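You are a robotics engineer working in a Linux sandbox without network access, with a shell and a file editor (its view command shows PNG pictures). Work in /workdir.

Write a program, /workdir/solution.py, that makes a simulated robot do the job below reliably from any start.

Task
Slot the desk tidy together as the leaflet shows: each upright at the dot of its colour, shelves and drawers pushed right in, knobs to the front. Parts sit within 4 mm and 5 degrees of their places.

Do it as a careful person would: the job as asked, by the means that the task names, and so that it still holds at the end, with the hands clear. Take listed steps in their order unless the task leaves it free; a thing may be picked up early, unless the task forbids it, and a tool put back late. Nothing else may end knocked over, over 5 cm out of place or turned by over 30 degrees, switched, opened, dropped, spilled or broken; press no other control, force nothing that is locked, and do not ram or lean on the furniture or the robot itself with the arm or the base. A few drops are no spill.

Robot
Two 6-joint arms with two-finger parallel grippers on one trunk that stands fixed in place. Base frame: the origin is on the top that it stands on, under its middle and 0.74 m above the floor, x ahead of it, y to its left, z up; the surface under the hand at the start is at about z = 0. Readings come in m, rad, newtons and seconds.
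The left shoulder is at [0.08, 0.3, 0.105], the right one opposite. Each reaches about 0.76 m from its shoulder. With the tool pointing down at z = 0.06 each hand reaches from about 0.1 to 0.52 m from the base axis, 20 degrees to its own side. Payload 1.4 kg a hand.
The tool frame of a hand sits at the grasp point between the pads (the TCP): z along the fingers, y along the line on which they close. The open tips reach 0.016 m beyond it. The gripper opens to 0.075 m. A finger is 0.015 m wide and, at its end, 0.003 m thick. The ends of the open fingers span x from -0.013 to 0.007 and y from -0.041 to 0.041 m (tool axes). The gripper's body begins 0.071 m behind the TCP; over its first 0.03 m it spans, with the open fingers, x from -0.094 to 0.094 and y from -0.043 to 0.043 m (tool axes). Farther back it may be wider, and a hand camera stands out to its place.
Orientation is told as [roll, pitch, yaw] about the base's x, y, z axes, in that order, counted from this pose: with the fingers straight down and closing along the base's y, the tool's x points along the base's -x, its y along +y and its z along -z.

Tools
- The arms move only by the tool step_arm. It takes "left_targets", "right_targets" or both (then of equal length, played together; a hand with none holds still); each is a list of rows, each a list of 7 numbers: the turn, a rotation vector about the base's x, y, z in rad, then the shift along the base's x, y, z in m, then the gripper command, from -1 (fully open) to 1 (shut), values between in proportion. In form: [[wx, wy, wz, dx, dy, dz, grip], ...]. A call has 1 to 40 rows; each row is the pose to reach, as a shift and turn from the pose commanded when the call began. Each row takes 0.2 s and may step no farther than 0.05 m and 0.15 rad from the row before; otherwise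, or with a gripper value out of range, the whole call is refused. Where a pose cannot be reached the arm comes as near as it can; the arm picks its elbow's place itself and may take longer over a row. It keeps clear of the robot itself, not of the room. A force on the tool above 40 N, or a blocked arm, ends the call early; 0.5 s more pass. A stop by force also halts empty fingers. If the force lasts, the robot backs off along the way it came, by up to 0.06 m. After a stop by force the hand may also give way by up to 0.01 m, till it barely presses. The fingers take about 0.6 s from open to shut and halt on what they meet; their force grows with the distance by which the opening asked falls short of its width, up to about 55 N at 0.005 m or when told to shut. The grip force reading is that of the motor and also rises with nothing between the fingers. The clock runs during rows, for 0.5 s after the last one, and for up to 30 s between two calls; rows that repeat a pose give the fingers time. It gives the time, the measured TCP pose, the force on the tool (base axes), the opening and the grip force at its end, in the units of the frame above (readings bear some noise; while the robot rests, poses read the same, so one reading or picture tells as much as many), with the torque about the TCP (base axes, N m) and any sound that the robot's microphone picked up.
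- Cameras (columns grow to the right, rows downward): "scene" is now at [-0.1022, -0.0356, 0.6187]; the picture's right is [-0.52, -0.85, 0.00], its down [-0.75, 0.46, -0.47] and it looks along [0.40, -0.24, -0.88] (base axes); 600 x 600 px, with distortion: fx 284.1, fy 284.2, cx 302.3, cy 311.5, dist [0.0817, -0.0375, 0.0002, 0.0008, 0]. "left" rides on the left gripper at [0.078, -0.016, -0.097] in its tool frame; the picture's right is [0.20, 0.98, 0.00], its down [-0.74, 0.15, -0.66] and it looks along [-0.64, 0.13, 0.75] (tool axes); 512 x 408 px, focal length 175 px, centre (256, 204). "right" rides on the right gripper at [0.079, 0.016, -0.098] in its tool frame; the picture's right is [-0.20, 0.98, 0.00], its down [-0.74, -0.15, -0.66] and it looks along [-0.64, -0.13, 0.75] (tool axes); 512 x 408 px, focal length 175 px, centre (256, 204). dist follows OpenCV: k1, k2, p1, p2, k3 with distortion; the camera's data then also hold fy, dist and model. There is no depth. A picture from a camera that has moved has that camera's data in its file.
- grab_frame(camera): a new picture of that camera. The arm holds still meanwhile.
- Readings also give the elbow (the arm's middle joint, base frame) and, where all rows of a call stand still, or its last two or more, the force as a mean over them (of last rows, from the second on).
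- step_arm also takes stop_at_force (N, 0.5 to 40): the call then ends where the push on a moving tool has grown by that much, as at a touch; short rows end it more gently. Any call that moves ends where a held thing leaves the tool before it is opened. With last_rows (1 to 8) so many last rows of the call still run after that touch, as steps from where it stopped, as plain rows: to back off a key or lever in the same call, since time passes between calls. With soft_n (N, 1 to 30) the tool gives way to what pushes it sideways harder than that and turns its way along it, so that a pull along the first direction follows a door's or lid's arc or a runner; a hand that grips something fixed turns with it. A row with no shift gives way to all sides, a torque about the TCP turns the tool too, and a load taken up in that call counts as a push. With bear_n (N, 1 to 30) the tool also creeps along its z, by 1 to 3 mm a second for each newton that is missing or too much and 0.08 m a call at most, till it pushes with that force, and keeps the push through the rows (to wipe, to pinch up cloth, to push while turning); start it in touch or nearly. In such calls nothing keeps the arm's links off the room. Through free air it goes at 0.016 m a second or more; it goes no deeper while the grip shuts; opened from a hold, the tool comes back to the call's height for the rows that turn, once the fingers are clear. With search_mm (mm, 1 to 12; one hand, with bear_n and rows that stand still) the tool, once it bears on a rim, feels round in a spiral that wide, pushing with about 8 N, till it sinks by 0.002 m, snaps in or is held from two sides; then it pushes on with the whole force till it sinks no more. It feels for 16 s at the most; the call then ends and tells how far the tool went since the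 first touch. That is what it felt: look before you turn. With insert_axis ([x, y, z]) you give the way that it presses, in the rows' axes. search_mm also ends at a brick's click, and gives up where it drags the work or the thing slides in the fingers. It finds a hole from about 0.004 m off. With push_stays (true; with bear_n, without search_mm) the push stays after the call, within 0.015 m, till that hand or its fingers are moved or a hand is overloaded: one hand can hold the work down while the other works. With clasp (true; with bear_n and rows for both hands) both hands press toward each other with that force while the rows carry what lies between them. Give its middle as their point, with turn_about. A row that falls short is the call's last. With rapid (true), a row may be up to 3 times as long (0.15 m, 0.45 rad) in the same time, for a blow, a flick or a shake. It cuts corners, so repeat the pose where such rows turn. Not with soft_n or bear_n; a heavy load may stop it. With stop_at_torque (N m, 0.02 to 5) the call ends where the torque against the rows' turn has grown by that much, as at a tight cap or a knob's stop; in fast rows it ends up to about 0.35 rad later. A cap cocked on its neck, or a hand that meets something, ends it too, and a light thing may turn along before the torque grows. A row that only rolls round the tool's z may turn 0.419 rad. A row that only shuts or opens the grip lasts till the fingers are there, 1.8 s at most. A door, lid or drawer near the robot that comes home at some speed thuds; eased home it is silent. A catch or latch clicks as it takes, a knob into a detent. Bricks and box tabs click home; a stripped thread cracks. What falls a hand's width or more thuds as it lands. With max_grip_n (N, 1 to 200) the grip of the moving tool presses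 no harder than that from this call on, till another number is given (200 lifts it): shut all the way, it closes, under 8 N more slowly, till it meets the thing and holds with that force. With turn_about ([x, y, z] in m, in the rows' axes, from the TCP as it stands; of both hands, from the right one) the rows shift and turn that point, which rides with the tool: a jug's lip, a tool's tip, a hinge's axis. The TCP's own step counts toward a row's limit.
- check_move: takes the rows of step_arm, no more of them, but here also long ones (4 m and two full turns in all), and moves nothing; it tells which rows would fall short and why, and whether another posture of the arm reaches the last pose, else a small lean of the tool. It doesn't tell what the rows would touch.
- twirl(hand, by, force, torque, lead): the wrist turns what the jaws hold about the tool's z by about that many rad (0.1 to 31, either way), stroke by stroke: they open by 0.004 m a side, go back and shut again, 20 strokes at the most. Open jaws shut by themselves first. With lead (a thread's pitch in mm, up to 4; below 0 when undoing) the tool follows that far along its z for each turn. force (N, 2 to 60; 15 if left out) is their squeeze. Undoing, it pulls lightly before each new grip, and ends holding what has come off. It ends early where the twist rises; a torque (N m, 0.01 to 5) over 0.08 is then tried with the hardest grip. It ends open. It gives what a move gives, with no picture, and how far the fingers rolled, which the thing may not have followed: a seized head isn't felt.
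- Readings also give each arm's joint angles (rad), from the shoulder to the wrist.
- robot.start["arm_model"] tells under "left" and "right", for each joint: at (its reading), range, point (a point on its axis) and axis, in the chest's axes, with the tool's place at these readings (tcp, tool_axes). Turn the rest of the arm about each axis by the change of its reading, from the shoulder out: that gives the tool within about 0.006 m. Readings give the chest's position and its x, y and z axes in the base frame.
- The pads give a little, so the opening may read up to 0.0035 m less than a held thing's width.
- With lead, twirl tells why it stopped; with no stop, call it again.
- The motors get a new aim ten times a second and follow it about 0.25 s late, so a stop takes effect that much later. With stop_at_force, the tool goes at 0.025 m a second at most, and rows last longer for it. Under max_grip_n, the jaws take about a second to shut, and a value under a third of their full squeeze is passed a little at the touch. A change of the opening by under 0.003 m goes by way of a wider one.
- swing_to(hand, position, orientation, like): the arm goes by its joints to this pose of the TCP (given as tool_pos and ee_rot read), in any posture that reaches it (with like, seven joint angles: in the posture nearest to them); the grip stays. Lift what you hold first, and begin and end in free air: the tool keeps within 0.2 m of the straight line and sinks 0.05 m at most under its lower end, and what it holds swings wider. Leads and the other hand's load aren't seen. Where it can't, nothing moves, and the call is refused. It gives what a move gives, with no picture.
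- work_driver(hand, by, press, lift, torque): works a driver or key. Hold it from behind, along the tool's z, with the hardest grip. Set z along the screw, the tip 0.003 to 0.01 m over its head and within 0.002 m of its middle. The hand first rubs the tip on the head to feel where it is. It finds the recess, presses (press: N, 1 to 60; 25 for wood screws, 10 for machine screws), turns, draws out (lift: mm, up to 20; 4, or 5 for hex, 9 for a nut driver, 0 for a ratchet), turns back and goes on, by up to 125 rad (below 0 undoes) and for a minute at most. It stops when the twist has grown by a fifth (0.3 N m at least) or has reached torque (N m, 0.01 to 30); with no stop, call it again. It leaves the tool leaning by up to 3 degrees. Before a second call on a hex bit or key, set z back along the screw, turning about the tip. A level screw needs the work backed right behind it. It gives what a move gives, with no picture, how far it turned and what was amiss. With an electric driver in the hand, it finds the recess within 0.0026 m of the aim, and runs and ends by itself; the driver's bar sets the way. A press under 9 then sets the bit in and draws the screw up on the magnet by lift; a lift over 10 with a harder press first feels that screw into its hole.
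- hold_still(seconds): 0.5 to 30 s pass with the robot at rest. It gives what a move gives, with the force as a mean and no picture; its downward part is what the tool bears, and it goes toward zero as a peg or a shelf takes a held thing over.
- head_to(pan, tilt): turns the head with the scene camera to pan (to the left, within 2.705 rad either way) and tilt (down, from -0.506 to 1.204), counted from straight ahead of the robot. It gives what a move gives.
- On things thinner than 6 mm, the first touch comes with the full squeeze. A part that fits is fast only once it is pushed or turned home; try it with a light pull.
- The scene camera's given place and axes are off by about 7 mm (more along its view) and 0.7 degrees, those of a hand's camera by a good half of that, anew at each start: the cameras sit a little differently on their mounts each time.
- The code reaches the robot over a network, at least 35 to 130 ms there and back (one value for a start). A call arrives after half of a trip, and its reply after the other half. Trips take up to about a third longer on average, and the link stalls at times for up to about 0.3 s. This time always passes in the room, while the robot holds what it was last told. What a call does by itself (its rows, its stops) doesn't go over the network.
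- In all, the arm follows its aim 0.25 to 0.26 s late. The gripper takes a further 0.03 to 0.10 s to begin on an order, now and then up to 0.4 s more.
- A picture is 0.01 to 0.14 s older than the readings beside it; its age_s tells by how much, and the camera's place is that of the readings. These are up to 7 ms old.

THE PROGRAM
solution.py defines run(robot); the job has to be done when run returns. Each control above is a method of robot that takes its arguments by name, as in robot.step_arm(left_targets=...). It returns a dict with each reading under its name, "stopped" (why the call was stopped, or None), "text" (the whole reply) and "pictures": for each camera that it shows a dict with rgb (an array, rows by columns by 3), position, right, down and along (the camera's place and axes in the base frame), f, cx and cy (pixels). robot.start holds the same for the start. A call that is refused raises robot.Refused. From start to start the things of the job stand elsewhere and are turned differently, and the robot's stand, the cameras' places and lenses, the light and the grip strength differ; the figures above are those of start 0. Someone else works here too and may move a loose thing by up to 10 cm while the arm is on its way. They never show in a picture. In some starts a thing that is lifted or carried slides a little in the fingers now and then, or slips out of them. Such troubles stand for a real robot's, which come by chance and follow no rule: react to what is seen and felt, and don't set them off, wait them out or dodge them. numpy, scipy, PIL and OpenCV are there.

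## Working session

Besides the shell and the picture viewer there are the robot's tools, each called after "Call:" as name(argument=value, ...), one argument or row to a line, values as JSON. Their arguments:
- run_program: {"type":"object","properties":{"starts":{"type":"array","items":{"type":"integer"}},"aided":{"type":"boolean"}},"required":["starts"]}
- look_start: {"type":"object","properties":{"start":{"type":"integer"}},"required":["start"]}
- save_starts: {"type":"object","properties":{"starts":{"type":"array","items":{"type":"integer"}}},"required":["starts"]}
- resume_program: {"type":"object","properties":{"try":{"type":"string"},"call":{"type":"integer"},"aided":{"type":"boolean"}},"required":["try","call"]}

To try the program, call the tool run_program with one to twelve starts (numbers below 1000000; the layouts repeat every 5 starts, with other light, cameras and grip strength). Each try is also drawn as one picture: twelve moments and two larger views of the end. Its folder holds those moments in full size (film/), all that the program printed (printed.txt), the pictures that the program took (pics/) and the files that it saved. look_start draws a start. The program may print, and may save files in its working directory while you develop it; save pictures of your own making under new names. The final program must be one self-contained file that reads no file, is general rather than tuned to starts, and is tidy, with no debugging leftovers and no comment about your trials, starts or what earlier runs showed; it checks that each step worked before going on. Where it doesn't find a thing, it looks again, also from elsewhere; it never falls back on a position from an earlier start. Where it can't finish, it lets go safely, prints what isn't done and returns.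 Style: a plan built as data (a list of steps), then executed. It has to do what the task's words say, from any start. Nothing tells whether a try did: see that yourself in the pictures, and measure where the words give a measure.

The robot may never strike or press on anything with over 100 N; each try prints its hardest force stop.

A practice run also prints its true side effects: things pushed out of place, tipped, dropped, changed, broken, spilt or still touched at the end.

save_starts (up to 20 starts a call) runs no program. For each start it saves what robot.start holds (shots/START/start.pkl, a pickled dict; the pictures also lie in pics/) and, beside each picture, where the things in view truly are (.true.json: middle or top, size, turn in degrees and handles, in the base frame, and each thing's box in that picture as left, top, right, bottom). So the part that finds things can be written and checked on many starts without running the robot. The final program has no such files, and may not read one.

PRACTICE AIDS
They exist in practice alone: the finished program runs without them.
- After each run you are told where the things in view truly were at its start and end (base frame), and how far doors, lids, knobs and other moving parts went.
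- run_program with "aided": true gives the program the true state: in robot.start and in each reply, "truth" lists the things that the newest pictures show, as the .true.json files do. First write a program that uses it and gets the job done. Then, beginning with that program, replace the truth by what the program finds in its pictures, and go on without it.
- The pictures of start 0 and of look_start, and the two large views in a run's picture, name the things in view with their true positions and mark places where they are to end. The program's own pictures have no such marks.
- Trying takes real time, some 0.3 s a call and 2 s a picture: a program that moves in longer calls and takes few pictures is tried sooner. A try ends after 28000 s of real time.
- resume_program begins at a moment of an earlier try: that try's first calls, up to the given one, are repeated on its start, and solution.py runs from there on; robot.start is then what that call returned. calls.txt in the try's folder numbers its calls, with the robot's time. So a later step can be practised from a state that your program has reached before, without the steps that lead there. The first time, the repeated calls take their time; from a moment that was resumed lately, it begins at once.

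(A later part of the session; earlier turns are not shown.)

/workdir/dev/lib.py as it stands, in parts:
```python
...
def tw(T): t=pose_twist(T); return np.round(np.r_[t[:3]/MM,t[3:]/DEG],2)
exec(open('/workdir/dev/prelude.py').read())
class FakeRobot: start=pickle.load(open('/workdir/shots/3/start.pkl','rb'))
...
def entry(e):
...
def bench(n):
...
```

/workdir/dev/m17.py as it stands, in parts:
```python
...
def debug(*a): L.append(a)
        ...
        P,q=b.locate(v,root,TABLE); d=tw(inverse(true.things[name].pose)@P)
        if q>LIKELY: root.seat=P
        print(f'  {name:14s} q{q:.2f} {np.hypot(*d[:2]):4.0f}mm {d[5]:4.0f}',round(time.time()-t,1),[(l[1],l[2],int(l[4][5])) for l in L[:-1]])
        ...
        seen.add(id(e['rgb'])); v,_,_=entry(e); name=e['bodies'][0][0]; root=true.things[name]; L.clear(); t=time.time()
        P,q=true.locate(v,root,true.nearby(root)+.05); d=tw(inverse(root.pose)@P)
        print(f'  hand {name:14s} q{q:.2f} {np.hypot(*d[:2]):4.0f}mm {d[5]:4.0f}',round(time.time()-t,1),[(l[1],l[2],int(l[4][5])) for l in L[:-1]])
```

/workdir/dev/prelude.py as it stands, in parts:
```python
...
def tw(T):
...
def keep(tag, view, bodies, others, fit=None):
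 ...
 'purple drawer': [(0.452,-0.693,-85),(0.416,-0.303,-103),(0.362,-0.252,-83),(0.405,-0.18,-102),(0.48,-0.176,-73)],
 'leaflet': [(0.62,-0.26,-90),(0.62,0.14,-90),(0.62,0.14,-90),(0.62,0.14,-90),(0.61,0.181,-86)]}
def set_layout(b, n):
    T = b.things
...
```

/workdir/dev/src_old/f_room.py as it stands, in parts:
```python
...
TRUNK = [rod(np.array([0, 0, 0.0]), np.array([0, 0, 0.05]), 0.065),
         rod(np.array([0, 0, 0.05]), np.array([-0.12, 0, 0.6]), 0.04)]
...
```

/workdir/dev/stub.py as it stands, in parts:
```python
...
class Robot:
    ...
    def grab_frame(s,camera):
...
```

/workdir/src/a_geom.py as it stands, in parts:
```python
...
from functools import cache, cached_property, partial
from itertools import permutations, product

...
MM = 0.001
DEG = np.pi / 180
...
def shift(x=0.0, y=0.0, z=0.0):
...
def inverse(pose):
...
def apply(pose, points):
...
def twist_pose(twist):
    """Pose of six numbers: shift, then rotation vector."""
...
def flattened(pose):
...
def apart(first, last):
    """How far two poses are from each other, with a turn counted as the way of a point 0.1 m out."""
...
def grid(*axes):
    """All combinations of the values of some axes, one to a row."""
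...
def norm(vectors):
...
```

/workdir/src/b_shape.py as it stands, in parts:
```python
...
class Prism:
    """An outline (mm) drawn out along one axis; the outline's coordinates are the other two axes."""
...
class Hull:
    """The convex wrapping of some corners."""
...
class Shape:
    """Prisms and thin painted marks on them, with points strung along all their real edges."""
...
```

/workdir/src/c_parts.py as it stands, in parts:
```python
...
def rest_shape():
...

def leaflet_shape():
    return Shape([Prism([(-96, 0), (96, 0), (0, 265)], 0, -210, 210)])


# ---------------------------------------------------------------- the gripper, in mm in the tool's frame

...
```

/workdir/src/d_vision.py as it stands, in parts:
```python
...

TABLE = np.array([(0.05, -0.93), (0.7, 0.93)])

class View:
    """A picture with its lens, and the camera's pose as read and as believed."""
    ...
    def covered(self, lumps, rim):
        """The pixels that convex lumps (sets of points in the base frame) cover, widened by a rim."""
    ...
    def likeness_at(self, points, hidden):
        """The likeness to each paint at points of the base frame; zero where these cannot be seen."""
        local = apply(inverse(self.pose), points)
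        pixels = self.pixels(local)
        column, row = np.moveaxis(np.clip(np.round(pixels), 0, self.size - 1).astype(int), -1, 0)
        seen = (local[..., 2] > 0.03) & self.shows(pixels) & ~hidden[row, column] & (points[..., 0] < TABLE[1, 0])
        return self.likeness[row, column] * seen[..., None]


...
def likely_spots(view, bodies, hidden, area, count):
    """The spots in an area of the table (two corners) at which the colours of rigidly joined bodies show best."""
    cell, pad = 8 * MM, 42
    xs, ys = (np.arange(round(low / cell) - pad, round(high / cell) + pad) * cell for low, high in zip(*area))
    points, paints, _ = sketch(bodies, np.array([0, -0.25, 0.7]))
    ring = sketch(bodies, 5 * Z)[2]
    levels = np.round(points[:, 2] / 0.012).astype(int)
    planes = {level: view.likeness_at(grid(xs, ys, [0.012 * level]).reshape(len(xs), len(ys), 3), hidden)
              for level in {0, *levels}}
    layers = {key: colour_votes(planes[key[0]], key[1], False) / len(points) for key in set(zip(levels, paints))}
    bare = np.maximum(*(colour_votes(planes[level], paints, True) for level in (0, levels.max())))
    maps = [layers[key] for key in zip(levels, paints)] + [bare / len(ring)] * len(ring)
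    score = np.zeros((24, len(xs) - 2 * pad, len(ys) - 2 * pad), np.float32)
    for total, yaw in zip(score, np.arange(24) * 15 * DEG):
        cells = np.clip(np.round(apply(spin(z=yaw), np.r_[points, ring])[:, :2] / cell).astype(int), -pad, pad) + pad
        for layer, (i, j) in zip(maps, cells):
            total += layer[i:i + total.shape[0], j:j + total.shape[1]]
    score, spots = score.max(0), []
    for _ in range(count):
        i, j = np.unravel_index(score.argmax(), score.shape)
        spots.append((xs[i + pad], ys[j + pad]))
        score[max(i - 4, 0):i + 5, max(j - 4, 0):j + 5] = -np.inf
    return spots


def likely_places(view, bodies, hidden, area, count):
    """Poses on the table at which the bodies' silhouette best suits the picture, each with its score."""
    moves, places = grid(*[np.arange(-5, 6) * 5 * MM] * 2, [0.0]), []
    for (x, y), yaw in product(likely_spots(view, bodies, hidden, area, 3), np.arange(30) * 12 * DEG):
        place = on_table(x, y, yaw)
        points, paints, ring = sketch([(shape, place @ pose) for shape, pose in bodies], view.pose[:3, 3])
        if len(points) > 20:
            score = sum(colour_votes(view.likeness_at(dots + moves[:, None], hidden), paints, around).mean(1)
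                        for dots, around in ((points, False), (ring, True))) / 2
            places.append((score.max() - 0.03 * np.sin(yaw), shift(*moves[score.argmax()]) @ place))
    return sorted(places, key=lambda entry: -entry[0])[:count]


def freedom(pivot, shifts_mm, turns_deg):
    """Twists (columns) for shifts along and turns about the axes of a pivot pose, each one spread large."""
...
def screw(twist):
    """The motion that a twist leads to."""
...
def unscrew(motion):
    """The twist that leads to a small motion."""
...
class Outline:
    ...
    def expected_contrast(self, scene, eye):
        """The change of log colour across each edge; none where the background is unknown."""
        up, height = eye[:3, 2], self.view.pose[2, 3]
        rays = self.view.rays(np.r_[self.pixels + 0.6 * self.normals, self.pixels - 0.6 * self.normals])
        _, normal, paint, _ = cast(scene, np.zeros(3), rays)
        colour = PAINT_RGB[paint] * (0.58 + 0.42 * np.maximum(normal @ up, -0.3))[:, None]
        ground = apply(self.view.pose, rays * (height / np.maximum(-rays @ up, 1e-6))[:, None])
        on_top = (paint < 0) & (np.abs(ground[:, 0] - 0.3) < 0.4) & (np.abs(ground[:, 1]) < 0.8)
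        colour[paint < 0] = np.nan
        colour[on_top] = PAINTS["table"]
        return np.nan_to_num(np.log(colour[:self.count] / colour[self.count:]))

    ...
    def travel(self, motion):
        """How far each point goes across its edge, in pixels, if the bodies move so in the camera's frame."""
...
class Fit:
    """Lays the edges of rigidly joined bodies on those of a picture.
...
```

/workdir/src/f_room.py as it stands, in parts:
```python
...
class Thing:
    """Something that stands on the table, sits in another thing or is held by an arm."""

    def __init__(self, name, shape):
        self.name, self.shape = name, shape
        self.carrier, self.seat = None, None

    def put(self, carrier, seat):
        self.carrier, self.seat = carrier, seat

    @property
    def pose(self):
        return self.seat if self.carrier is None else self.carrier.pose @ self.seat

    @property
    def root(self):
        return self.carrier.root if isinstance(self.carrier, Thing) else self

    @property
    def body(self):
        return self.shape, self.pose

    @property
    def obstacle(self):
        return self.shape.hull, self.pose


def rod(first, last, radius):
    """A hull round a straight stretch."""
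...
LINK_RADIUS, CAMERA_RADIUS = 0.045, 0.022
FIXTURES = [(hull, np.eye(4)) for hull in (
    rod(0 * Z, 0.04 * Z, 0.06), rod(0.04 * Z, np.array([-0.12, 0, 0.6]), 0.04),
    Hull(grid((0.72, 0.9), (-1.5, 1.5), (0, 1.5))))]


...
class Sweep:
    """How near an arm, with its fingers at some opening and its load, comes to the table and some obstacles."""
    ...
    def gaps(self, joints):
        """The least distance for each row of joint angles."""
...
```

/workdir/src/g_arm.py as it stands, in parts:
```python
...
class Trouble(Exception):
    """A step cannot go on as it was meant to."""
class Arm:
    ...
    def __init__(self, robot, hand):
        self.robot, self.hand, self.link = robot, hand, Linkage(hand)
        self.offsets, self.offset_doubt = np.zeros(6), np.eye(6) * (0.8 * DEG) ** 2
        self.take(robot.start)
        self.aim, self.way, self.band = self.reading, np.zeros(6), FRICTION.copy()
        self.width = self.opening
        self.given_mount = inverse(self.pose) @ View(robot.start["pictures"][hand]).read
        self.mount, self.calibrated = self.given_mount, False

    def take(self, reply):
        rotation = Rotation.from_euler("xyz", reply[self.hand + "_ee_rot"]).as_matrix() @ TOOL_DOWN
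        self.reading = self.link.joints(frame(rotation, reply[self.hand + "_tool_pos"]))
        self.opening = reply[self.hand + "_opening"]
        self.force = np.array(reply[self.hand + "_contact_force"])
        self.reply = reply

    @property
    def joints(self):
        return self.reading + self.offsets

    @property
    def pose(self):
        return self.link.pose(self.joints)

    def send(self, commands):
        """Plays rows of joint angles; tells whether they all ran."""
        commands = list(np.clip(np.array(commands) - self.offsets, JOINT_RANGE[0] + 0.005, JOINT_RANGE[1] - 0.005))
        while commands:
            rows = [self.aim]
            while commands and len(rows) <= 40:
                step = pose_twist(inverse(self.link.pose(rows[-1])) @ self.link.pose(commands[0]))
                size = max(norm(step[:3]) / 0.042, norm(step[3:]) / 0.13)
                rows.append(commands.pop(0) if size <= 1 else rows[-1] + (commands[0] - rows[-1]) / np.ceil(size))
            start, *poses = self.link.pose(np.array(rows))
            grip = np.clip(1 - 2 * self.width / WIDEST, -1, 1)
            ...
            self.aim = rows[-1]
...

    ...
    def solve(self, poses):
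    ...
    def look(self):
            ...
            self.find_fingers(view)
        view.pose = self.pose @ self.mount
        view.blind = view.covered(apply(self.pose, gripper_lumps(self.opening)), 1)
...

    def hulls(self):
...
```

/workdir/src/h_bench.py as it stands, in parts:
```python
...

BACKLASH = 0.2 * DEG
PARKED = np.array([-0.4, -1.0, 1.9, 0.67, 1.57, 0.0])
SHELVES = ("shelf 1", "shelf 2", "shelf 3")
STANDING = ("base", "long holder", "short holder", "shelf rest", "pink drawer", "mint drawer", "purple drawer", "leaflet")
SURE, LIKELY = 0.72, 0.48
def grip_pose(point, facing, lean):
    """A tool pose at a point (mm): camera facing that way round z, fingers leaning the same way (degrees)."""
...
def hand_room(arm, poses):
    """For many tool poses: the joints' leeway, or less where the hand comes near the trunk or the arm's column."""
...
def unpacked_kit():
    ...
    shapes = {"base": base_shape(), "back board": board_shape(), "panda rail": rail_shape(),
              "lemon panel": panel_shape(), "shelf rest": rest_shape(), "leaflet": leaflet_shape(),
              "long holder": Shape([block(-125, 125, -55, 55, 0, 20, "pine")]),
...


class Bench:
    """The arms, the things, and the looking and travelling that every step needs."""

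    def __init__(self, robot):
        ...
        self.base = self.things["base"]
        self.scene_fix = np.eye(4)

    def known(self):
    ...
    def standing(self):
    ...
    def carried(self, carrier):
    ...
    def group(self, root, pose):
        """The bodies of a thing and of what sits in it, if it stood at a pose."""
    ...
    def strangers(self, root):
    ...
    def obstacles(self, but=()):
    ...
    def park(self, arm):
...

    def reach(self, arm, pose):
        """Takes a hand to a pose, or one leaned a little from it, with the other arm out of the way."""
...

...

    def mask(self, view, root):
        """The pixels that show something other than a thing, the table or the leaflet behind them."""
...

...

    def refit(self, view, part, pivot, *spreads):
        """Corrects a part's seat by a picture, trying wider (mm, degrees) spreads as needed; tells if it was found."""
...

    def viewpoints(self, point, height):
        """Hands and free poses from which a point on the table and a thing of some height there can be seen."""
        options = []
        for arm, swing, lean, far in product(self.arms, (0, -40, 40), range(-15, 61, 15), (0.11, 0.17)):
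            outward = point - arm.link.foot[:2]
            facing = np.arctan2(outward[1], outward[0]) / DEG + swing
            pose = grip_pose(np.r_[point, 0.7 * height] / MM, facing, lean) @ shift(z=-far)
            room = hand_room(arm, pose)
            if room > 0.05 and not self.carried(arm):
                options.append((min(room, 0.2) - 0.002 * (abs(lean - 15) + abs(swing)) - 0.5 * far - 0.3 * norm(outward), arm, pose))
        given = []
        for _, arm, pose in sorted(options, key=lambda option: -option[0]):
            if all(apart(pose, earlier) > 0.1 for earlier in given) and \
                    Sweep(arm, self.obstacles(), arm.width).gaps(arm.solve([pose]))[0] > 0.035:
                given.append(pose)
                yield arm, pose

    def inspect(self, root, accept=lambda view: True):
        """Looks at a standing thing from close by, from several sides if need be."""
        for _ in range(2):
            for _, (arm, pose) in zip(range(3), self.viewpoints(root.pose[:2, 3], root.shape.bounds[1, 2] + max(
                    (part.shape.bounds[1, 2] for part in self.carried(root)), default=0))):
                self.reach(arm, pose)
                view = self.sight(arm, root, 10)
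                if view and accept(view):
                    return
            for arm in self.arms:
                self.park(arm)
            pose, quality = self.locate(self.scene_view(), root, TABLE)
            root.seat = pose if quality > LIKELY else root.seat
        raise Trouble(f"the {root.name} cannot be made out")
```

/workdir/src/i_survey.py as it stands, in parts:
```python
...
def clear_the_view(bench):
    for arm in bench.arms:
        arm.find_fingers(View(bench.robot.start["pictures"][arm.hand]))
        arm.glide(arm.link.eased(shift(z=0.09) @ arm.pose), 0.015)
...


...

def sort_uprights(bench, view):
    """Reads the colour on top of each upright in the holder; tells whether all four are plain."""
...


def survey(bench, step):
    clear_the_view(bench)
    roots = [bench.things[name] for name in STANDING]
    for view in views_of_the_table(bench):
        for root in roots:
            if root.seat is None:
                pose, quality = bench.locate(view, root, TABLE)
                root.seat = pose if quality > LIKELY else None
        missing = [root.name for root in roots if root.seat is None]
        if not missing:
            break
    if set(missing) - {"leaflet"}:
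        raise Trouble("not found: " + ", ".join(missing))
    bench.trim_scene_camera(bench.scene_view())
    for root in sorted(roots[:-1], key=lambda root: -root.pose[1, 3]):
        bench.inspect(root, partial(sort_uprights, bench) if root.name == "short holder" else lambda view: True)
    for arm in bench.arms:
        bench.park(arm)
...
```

```bash
cd /workdir && for r in 013_start2 013_start3; do echo $r; grep -E "^==|hover|touch|slide|level|wiggle|home|TROUBLE" runs/$r/printed.txt | awk '/^==/{o=($0~/ o /)} o' | grep -E "==|slide|home|TROUBLE" | awk '{printf "%s ", $0} /home/{print ""}' | sed 's/  */ /g; s/case //' | cut -c1-200; done
```

```text
013_start2
== back board o 0 0 0 slide [ 3.22 -3.24 10.74 4.56 2.29 0.67] F [-2.31 -0.77 1.1 ] 138.0 home [-1.04 -4.49 5.79 0.75 1.18 0.19] F [ 2.1 0.82 15. ] 145.1 
== back board o 2 2 0 slide [ 9.77 3.5 14.22 3.46 2.24 0.68] F [-4.86 1.99 -3.3 ] 155.9 home [ 5.82 3.19 -1.7 -0.74 -0.62 0.08] F [ 3.55 -2.87 7.4 ] 163.1 
== back board o -2 -2 0 slide [ 6.26 -2.67 16.83 3.15 2.16 1.07] F [-4.69 0.67 -0.3 ] 173.9 home [ 0.49 1.27 -1.98 0.16 -0.93 0.22] F [ 3.18 -1.67 9.39] 181.0 
== back board o 2 -2 1 slide [ 7.99 -4.53 14.12 3.61 2.44 1.36] F [-4.31 -0.41 -1.4 ] 191.6 home [ 3.85 3.32 5.5 -0.39 -0.79 1.09] F [ 3.21 0.41 13.5 ] 198.7 
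== back board o -2 2 -1 slide [ 3.62 -5.61 10.12 3.92 3.17 -0.34] F [-4.19 0.42 0. ] 209.3 home [ 0.29 0.08 4.6 -0.45 0.79 -0.76] F [ 2.28 -0.99 15.3 ] 216.4 
== back board o 0 0 0 slide [ 5.48 -1.49 13.99 3.86 2.61 1.23] F [-3.41 -0.55 -0.7 ] 227.2 home [1.12 1.02 5.87 0.06 0.36 0.77] F [ 1.52 1.78 10.6 ] 234.3 
TROUBLE not seen ['t: 247.7\nleft_tool_pos: [0.0819, 0.6237, 0.2329]\nleft_ee_rot: [-0.047, -0.864, 1.546]\nleft_contact_force: [0.8, 2.4, 3.1]\nleft_mean force: [0.55, 1.82, 2.32]\nleft_torque: [-0.0
013_start3
== back board o 0 0 0 slide [18.25 -0.81 14.86 1.7 2.55 0.38] F [-2.41 1.32 -6.29] 140.1 home [ 8.35 2.1 7.15 -0.96 0.56 0.85] F [3. 1.19 1.6 ] 147.3 
== back board o 2 2 0 slide [27.87 2.31 15.84 0.45 1.96 0.22] F [-1.69 0.73 -2.3 ] 158.8 home [14.15 5.76 -4.6 -0.7 -1.35 0.07] F [3.5 0.04 6.6 ] 166.0 
== back board o -2 -2 0 slide [ 6.86 -1.07 13.63 3.18 2.05 1.12] F [-3.21 -0.86 0.59] 177.7 home [ 8.85 3.82 10.79 -1.87 -0.34 0.25] F [ 0.29 0.88 11.9 ] 184.9 
== back board o 2 -2 1 slide [ 7.26 -1.33 15.45 3.72 1.83 2.09] F [-6.19 0.85 -0.71] 195.1 home [11.3 3.99 12.04 -1.15 -0.5 1.5 ] F [ 1.98 0.35 15.6 ] 202.3 
== back board o -2 2 -1 slide [ 6.39 0.21 11.22 3.53 1.89 -0.63] F [-3.8 1.11 -0.7 ] 213.7 home [ 3.42 1.04 -1.92 0.13 -0.46 -1.05] F [0.8 1.19 6.5 ] 221.0 
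== back board o 0 0 0 slide [ 5.35 -2.2 15.34 3.5 1.92 0.66] F [-5.31 1.05 -0.1 ] 230.2 home [ 2.13 0.69 -2.39 0.92 -0.54 0.06] F [2.59 0.92 9.4 ] 237.4 
== blue upright o 0 0 0 slide [ 4.45 1.2 14.44 3.49 2.81 1.31] F [-4.28 -1. 1.31] 372.4 home [-0.42 -0.84 -0.96 0.61 0.08 0.31] F [2.29 1.41 9.3 ] 379.7 
== blue upright o 2 2 0 slide [ 5.07 2.03 14.77 3.56 3.02 1.23] F [-5.69 -0.36 0.9 ] 388.8 home [ 0.33 1.35 -0.83 0.89 0.17 -0.14] F [1.66 1.43 9.3 ] 396.0 
== blue upright o -2 -2 0 slide [ 4.99 0.11 13.62 3.12 2.74 1.32] F [-5.51 0.09 0.39] 406.5 home [-0.22 -1.73 -1.93 0.38 -0.04 0.25] F [2.63 1.38 8.91] 413.7 
== blue upright o 2 -2 1 slide [ 4.83 -0.54 13.87 3.87 3.03 2.32] F [-5.23 0.81 0.21] 424.2 home [ 5.39 -1.93 11.91 -0.39 1.03 1.54] F [ 1.1 3.22 14.4 ] 431.4 
== blue upright o -2 2 -1 slide [12.3 9.42 13.27 2.02 2.06 0.35] F [-2.12 0.31 1.79] 442.6 home [ 8.62 5.81 11.18 -1.89 0.05 -0.3 ] F [ 1.79 3.06 14.31] 449.8 
== blue upright o 0 0 0 slide [ 4.44 1.68 14.91 3.48 2.86 1.32] F [-5.42 0.42 0.41] 460.3 home [ 0.07 0.55 -0.23 0.66 0.02 0.03] F [ 2.93 2.28 10.3 ] 467.5 
```

```bash
cd /workdir && python3 - <<'E'
import re
def edit(p,*pairs):
    s=open(p).read()
    for a,b in pairs:
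        assert s.count(a)==1,(p,a,s.count(a)); s=s.replace(a,b)
    open(p,'w').write(s)
edit('src/c_parts.py',('''def leaflet_shape():
    return Shape([Prism([(-96, 0), (96, 0), (0, 265)], 0, -210, 210)])


''',''))
edit('src/d_vision.py',
 ('TABLE = np.array([(0.05, -0.93), (0.7, 0.93)])','TABLE = np.array([(0.05, -0.93), (0.56, 0.93)])\nHEADINGS = np.arange(-174, 0, 12) * DEG'),
 (' & ~hidden[row, column] & (points[..., 0] < TABLE[1, 0])',' & ~hidden[row, column]'),
 ('score = np.zeros((24, len(xs)','score = np.zeros((len(HEADINGS), len(xs)'),
 ('zip(score, np.arange(24) * 15 * DEG)','zip(score, HEADINGS)'),
 ('area, 3), np.arange(30) * 12 * DEG)','area, 4), HEADINGS)'),
 ('score.max() - 0.03 * np.sin(yaw)','score.max()'),
 ('(np.abs(ground[:, 0] - 0.3) < 0.4) & (np.abs(ground[:, 1]) < 0.8)','np.all((ground[:, :2] > TABLE[0]) & (ground[:, :2] < TABLE[1]), axis=1)'))
edit('src/f_room.py',
 ('''    """Something that stands on the table, sits in another thing or is held by an arm."""
''','''    """Something that stands on the table, sits in another thing or is held by an arm.

    seat is its pose in its carrier, or as the last picture showed it; place is the best guess from all
    pictures of where it stands on the table.
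    """
'''),
 ('''        self.carrier, self.seat = None, None
''','''        self.carrier, self.seat, self.place = None, None, None
'''),
 ('''        self.carrier, self.seat = carrier, seat
''','''        self.carrier, self.seat = carrier, seat
        self.place = flattened(seat) if carrier is None else None

    def correct(self, amounts):
        if self.place is not None:
            self.put(None, screw(self.twists @ amounts) @ self.place)

    @property
    def twists(self):
        return freedom(self.place, (1, 1, 0), (0, 0, 1))
'''),
 ('''FIXTURES = [(hull, np.eye(4)) for hull in (
    rod(0 * Z, 0.04 * Z, 0.06), rod(0.04 * Z, np.array([-0.12, 0, 0.6]), 0.04),
    Hull(grid((0.72, 0.9), (-1.5, 1.5), (0, 1.5))))]
''','''TRUNK = [rod(0 * Z, 0.04 * Z, 0.06), rod(0.04 * Z, np.array([-0.12, 0, 0.6]), 0.04)]
LEAFLET_ZONE = Hull(np.array([(x, y, z) for x, z in ((0.505, 0), (0.6, 0.27), (0.8, 0.27), (0.8, 0)) for y in (-1, 1)]))
WALL = Hull(grid((0.72, 0.9), (-1.5, 1.5), (0, 1.5)))
FIXTURES = [(hull, np.eye(4)) for hull in TRUNK + [LEAFLET_ZONE, WALL]]
'''))
edit('src/g_arm.py',
 ('''        self.offsets, self.offset_doubt = np.zeros(6), np.eye(6) * (0.8 * DEG) ** 2
''','''        self.offsets = np.zeros(6)
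'''),
 ('''    def send(self, commands):''','''    @property
    def camera(self):
        return self.pose @ self.mount

    @property
    def twists(self):
        return self.link.twists(self.joints) * DEG

    def correct(self, amounts):
        self.offsets = self.offsets + amounts * DEG

    def send(self, commands):'''),
 ('view.pose = self.pose @ self.mount','view.pose = self.camera'))
s=open('src/g_arm.py').read().rstrip('\n')+'''


class Head:
    """The scene camera, with what the pictures teach about how it sits."""

    def __init__(self, robot, arms):
        self.robot, self.arms = robot, arms
        self.read, self.fix = np.eye(4), np.eye(4)

    @property
    def camera(self):
        return self.read @ self.fix

    @property
    def twists(self):
        return freedom(self.camera, 1, 1)

    def correct(self, amounts):
        self.fix = self.fix @ twist_pose(amounts * np.repeat((MM, DEG), 3))

    def look(self):
        view = View(self.robot.grab_frame(camera="scene")["pictures"]["scene"])
        self.read = view.read
        view.pose = self.camera
        view.blind = view.covered([apply(pose, hull.corners) for arm in self.arms for hull, pose in arm.hulls()], 4)
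        return view


'''
open('src/g_arm.py','w').write(s)

s=open('src/h_bench.py').read()
s=s.replace(', "purple drawer", "leaflet")',', "purple drawer")').replace('BACKLASH = 0.2 * DEG\n','')
s=s.replace(''' "shelf rest": rest_shape(), "leaflet": leaflet_shape(),''',''' "shelf rest": rest_shape(),''')
s=s.replace('''class Bench:''','''class Doubt:
    """The joint uncertainty (mm, degrees) of the arms' offsets, the scene camera's seat and the things' places."""

    def __init__(self, spreads):
        ends = np.cumsum([len(values) for values in spreads.values()])
        self.span = {owner: np.arange(end - len(spreads[owner]), end) for owner, end in zip(spreads, ends)}
        self.matrix = np.diag(np.concatenate(list(spreads.values())) ** 2.0)

    def widen(self, owner, spreads):
        self.matrix[self.span[owner], self.span[owner]] += np.square(spreads)

    def rows(self, eye, thing):
        """How each error would move a thing in the picture of a camera, as twists."""
        rows = np.zeros((6, len(self.matrix)))
        rows[:, self.span[eye]], rows[:, self.span[thing]] = -eye.twists, thing.twists
        return rows

    def learn(self, eye, thing, twist, noise):
        """Shares out a seen misplacement among its likely causes; a surprising one means that the thing moved."""
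        rows = self.rows(eye, thing)
        for spread in (0, 3, 10, 60):
            self.widen(thing, (spread, spread, spread / 2))
            expected = rows @ self.matrix @ rows.T + noise
            if twist @ np.linalg.solve(expected, twist) < 20:
                break
        else:
            rows[:, self.span[eye]] = 0
            expected = rows @ self.matrix @ rows.T + noise
        debug("  learn", thing.name, spread, round(twist @ np.linalg.solve(expected, twist), 1))
        gain = np.linalg.solve(expected, rows @ self.matrix).T
        self.matrix = self.matrix - gain @ expected @ gain.T
        for owner, span in self.span.items():
            owner.correct(gain[span] @ twist)


class Bench:''')
s=s.replace('''        self.scene_fix = np.eye(4)
''','''        self.head = Head(robot, self.arms)
        self.doubt = Doubt({self.head: (6, 6, 9, 0.7, 0.7, 0.7),
                            **{arm: (0.7, 0.7, 0.7, 1.8, 1.8, 1.8) for arm in self.arms},
                            **{thing: (0, 0, 0) for thing in self.things.values()}})
''')
a=s.index('    def mask(self'); b=s.index('    def refit(self')
s=s[:a]+'''    def stand(self, thing, pose, spread):
        """Takes a thing to stand at a pose, give or take some millimetres."""
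        thing.put(None, pose)
        self.doubt.widen(thing, (spread, spread, spread / 2))

    def locate(self, view, root, area):
        """The likeliest pose of a thing in an area of the table, and the share of its outline that is found there."""
        others, found = self.strangers(root), [(0.0, 0.0, np.eye(4))]
        hidden = view.blind | view.covered([apply(pose, shape.hull.corners) for shape, pose in others], 0)
        for colour, place in likely_places(view, self.group(root, np.eye(4)), hidden, area, 4):
            pixels_per_mm = MM * view.focal[0] / norm(view.pose[:3, 3] - apply(place, root.shape.middle))
            fit = Fit(view, self.group(root, place), freedom(place, (5, 5, 3), (0.7, 0.7, 5)), others,
                      round(4 + 10 * pixels_per_mm))
            if colour > 0.12 and fit.count > 30:
                found.append((fit.quality + colour, fit.quality, fit.motion @ place))
            debug("   candidate", round(colour, 2), round(fit.quality, 2), fit.count, tw(place), tw(fit.motion @ place))
        _, quality, pose = max(found, key=lambda entry: entry[0])
        debug("locate", root.name, round(quality, 2), tw(pose))
        return pose, quality

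    def find(self, eye, view, root, anywhere=False, play=1):
        """Finds a standing thing in a camera's picture and learns from that; gives the share of its outline seen.

        play is how much the camera may be bent away from its pose, counted from that of a hand in free air.
        """
        give = np.c_[freedom(view.pose, 0.7, 0.1), eye.twists * 0.2 * (eye is not self.head)] * play

        def aligned():
            rows, loose = self.doubt.rows(eye, root), freedom(root.place, (3, 3, 0), (0, 0, 1.2))
            spread = rows @ self.doubt.matrix @ rows.T + give @ give.T
            spread = np.linalg.inv(np.linalg.inv(spread + loose @ loose.T) + np.diag(np.repeat((1, 100), 3)))
            fit = Fit(view, self.group(root, root.place), np.linalg.cholesky(spread), self.strangers(root),
                      6 if eye is self.head else 16)
            debug("find", getattr(eye, "hand", "head"), root.name, round(fit.quality, 2), fit.count, tw(inverse(root.place) @ fit.motion @ root.place))
            keep("find", view, self.group(root, root.place), self.strangers(root), fit)
            return fit

        fit = None if root.place is None else aligned()
        if fit is None or fit.quality < 0.6:
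            area = TABLE if fit is None or anywhere else root.place[:2, 3] + [[-0.13], [0.13]]
            pose, quality = self.locate(view, root, area)
            if quality > max(LIKELY, fit.quality + 0.08 if fit else 0):
                debug("PLACED", root.name, tw(pose), tw(root.place) if fit else "")
                self.stand(root, pose, 60)
                self.doubt.learn(eye, root, np.zeros(6), give @ give.T * 25)
                fit = aligned()
        if fit is None or fit.quality < LIKELY:
            return 0.0
        seen = inverse(view.pose) @ fit.motion @ root.place
        self.doubt.widen(root, (0.3, 0.3, 0.1))
        self.doubt.widen(eye, 0.01 if eye is self.head else 0.08)
        self.doubt.learn(eye, root, unscrew(fit.motion), (fit.doubt + give @ give.T) * (SURE / fit.quality) ** 4)
        view.pose = eye.camera
        root.seat = root.place if eye is self.head else view.pose @ seen
        debug("  offsets", getattr(eye, "offsets", 0) / DEG if eye is not self.head else tw(eye.fix), "place", tw(root.place)[[0, 1, 5]], "seen", tw(inverse(root.place) @ root.seat))
        return fit.quality

    def glance(self, anywhere=False):
        """Looks over the whole table for things that are no longer where they were."""
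        view = self.head.look()
        for root in self.standing():
            self.find(self.head, view, root, anywhere)

    def sight(self, arm, root, play=1):
        """Finds a standing thing in a new picture of a hand's camera, and gives that picture or None."""
        view = arm.look()
        return view if self.find(arm, view, root, play=play) else None

'''+s[b:]
a=s.index('    def viewpoints(self')
s=s[:a]+'''    def viewpoints(self, point, height):
        """Hands and free poses from which a point on the table and a thing of some height there can be seen."""
        options = []
        for arm, swing, lean, far in product(self.arms, (0, -40, 40), range(-15, 61, 15), (0.11, 0.17)):
            outward = point - arm.link.foot[:2]
            facing = np.arctan2(outward[1], outward[0]) / DEG + swing
            pose = grip_pose(np.r_[point, 0.7 * height] / MM, facing, lean) @ shift(-0.2 * height, 0, -far)
            room = hand_room(arm, pose)
            if room > 0.05 and not self.carried(arm):
                cost = 0.002 * (abs(lean - 15) + abs(swing)) + 0.5 * far + 0.3 * norm(outward)
                options.append((cost - min(room, 0.2), arm, pose))
        given = []
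        for _, arm, pose in sorted(options, key=lambda option: option[0]):
            if all(apart(pose, earlier) > 0.1 for earlier in given) and \\
                    Sweep(arm, self.obstacles(), arm.width).gaps(arm.solve([pose]))[0] > 0.025:
                given.append(pose)
                yield arm, pose

    def inspect(self, root, accept=lambda view: True):
        """Looks at a standing thing from close by, from several sides if need be."""
        height = max(apply(pose, shape.hull.corners)[:, 2].max() for shape, pose in self.group(root, np.eye(4)))
        for _ in range(2):
            for arm, pose in islice(self.viewpoints(root.pose[:2, 3], height), 3):
                self.reach(arm, pose)
                view = self.sight(arm, root)
                if view and accept(view):
                    return
            self.stand_back()
            self.glance(anywhere=True)
        raise Trouble(f"the {root.name} cannot be made out")


'''
s=s.replace('''    def reach(self, arm, pose):''','''    def stand_back(self):
        for arm in self.arms:
            self.park(arm)

    def reach(self, arm, pose):''')
open('src/h_bench.py','w').write(s)
edit('src/a_geom.py',('import permutations, product','import islice, permutations, product'))

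s=open('src/i_survey.py').read()
a=s.index('    for arm in bench.arms:\n        bench.park(arm)'); b=s.index('def sort_uprights')
s=s[:a]+'''    bench.stand_back()


def views_of_the_table(bench):
    """Pictures from the head: as it stands, with each arm swung aside, and turned; then from the hands."""
    head, (pan, tilt) = bench.head, bench.robot.start["head pan, tilt"]
    yield head, head.look()
    for arm in sorted(bench.arms, key=lambda arm: -arm.link.side * pan):
        bench.travel(arm, PARKED + (1.2, 0, 0, 0, 0, 0))
        yield head, head.look()
        bench.park(arm)
    for swing in (0.6, -0.6, 0):
        bench.robot.head_to(pan=pan + swing, tilt=tilt)
        yield head, head.look()
    for y in (0, 0.3, 0.6, -0.3, -0.6):
        for arm, pose in islice(bench.viewpoints(np.array([0.3, y]), 0.2), 1):
            bench.reach(arm, pose)
            yield arm, arm.look()


'''+s[b:]
a=s.index('def survey(')
s=s[:a]+'''def survey(bench, step):
    clear_the_view(bench)
    roots = [bench.things[name] for name in STANDING]
    for eye, view in views_of_the_table(bench):
        for root in roots:
            if root.place is None:
                bench.find(eye, view, root)
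        missing = [root.name for root in roots if root.place is None]
        if not missing:
            break
    else:
        raise Trouble("not found: " + ", ".join(missing))
    bench.inspect(bench.things["short holder"], partial(sort_uprights, bench))
    bench.inspect(bench.base)


'''
open('src/i_survey.py','w').write(s)
edit('dev/prelude.py',(''',
 'leaflet': [(0.62,-0.26,-90),(0.62,0.14,-90),(0.62,0.14,-90),(0.62,0.14,-90),(0.61,0.181,-86)]}''','}'))
E
cd dev; sed -i 's/true.nearby(root)+.05/root.pose[:2,3]+[[-.08],[.18]]/; s/if q>LIKELY: root.seat=P/if q>LIKELY: root.put(None,P)/' m17.py; sed -i 's/for n,p in e\[.bodies.\] if n\]/for n,p in e["bodies"] if n in S]/; s/for n,p in e\[.others.\] if n\]/for n,p in e["others"] if n in S]/' lib.py;  time python3 m17.py 0 6 3 4 2>&1 | cut -c1-45 | paste - - -
```

```text
start 0	  base           q0.87    7mm    0 0.9 [(0.62	  long holder    q0.72    6mm    0 0.7 [(0.59
  short holder   q0.12  588mm   25 1.2 [(0.48	  shelf rest     q0.89    6mm    0 0.6 [(0.77	  pink drawer    q0.31  514mm   53 0.5 [(0.32
  mint drawer    q0.31  667mm   56 0.5 [(0.32	  purple drawer  q0.31  649mm   21 0.5 [(0.32	  hand shelf rest     q0.91    3mm   -3 0.7 [
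  hand long holder    q0.86    1mm   -3 0.9 [	  hand base           q0.95    7mm   -2 1.0 [	  hand short holder   q0.62    3mm   -1 1.4 [
  hand pink drawer    q0.90    3mm   -1 0.7 [	  hand purple drawer  q0.92    5mm   -1 0.6 [	  hand purple drawer  q0.32   85mm  -23 0.6 [
  hand purple drawer  q0.72    1mm   -1 0.6 [	  hand mint drawer    q0.88    4mm   -1 0.6 [	start 6
  base           q0.94    6mm    0 0.8 [(0.72	  long holder    q0.78    8mm    0 0.6 [(0.66	  short holder   q0.55    6mm    0 1.1 [(0.56
  shelf rest     q0.85    7mm    1 0.5 [(0.63	  pink drawer    q0.84    5mm    0 0.5 [(0.6,	  mint drawer    q0.80    6mm    1 0.5 [(0.7,
  purple drawer  q0.81    8mm    1 0.5 [(0.59	  hand long holder    q0.90    7mm    4 0.9 [	  hand shelf rest     q0.86    6mm    3 0.8 [
  hand base           q0.97    9mm    1 0.9 [	  hand short holder   q0.19  111mm  -96 1.3 [	  hand short holder   q0.76    5mm    1 1.4 [
  hand pink drawer    q0.79   16mm   -6 0.7 [	  hand purple drawer  q0.88    2mm   -5 0.7 [	  hand mint drawer    q0.91   11mm   -5 0.6 [
start 3	  base           q0.94    5mm   -0 0.9 [(0.72	  long holder    q0.80    6mm   -0 0.6 [(0.67
  short holder   q0.53    5mm   -1 1.1 [(0.63	  shelf rest     q0.80   10mm    1 0.6 [(0.73	  pink drawer    q0.89    4mm   -0 0.5 [(0.65
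  mint drawer    q0.92    3mm   -0 0.5 [(0.54	  purple drawer  q0.79    4mm   -1 0.5 [(0.53	  hand shelf rest     q0.92    2mm    1 0.8 [
  hand long holder    q0.85    5mm   -1 0.9 [	  hand base           q0.91    5mm    0 1.0 [	  hand short holder   q0.72    8mm   -1 1.5 [
  hand purple drawer  q0.89    2mm   -1 0.7 [	  hand pink drawer    q0.90    3mm   -1 0.6 [	  hand mint drawer    q0.89    8mm   -1 0.6 [
start 4	  base           q0.87    8mm    1 0.9 [(0.82	  long holder    q0.71   12mm   -0 0.6 [(0.65
  short holder   q0.51    7mm    0 1.1 [(0.65	  shelf rest     q0.79   11mm   -0 0.5 [(0.51	  pink drawer    q0.82    5mm   -0 0.5 [(0.62
  mint drawer    q0.81    5mm    1 0.5 [(0.68	  purple drawer  q0.70    8mm    1 0.5 [(0.61	  hand long holder    q0.78    5mm    1 0.8 [
  hand shelf rest     q0.89    7mm    1 0.8 [	  hand base           q0.92    7mm    1 1.1 [	  hand short holder   q0.76   10mm   -0 1.6 [
  hand purple drawer  q0.76    5mm   -0 0.7 [	  hand pink drawer    q0.87    6mm    0 0.6 [	  hand mint drawer    q0.89    6mm    1 0.6 [
real	0m47.346s
user	1m3.289s
sys	0m0.490s
```

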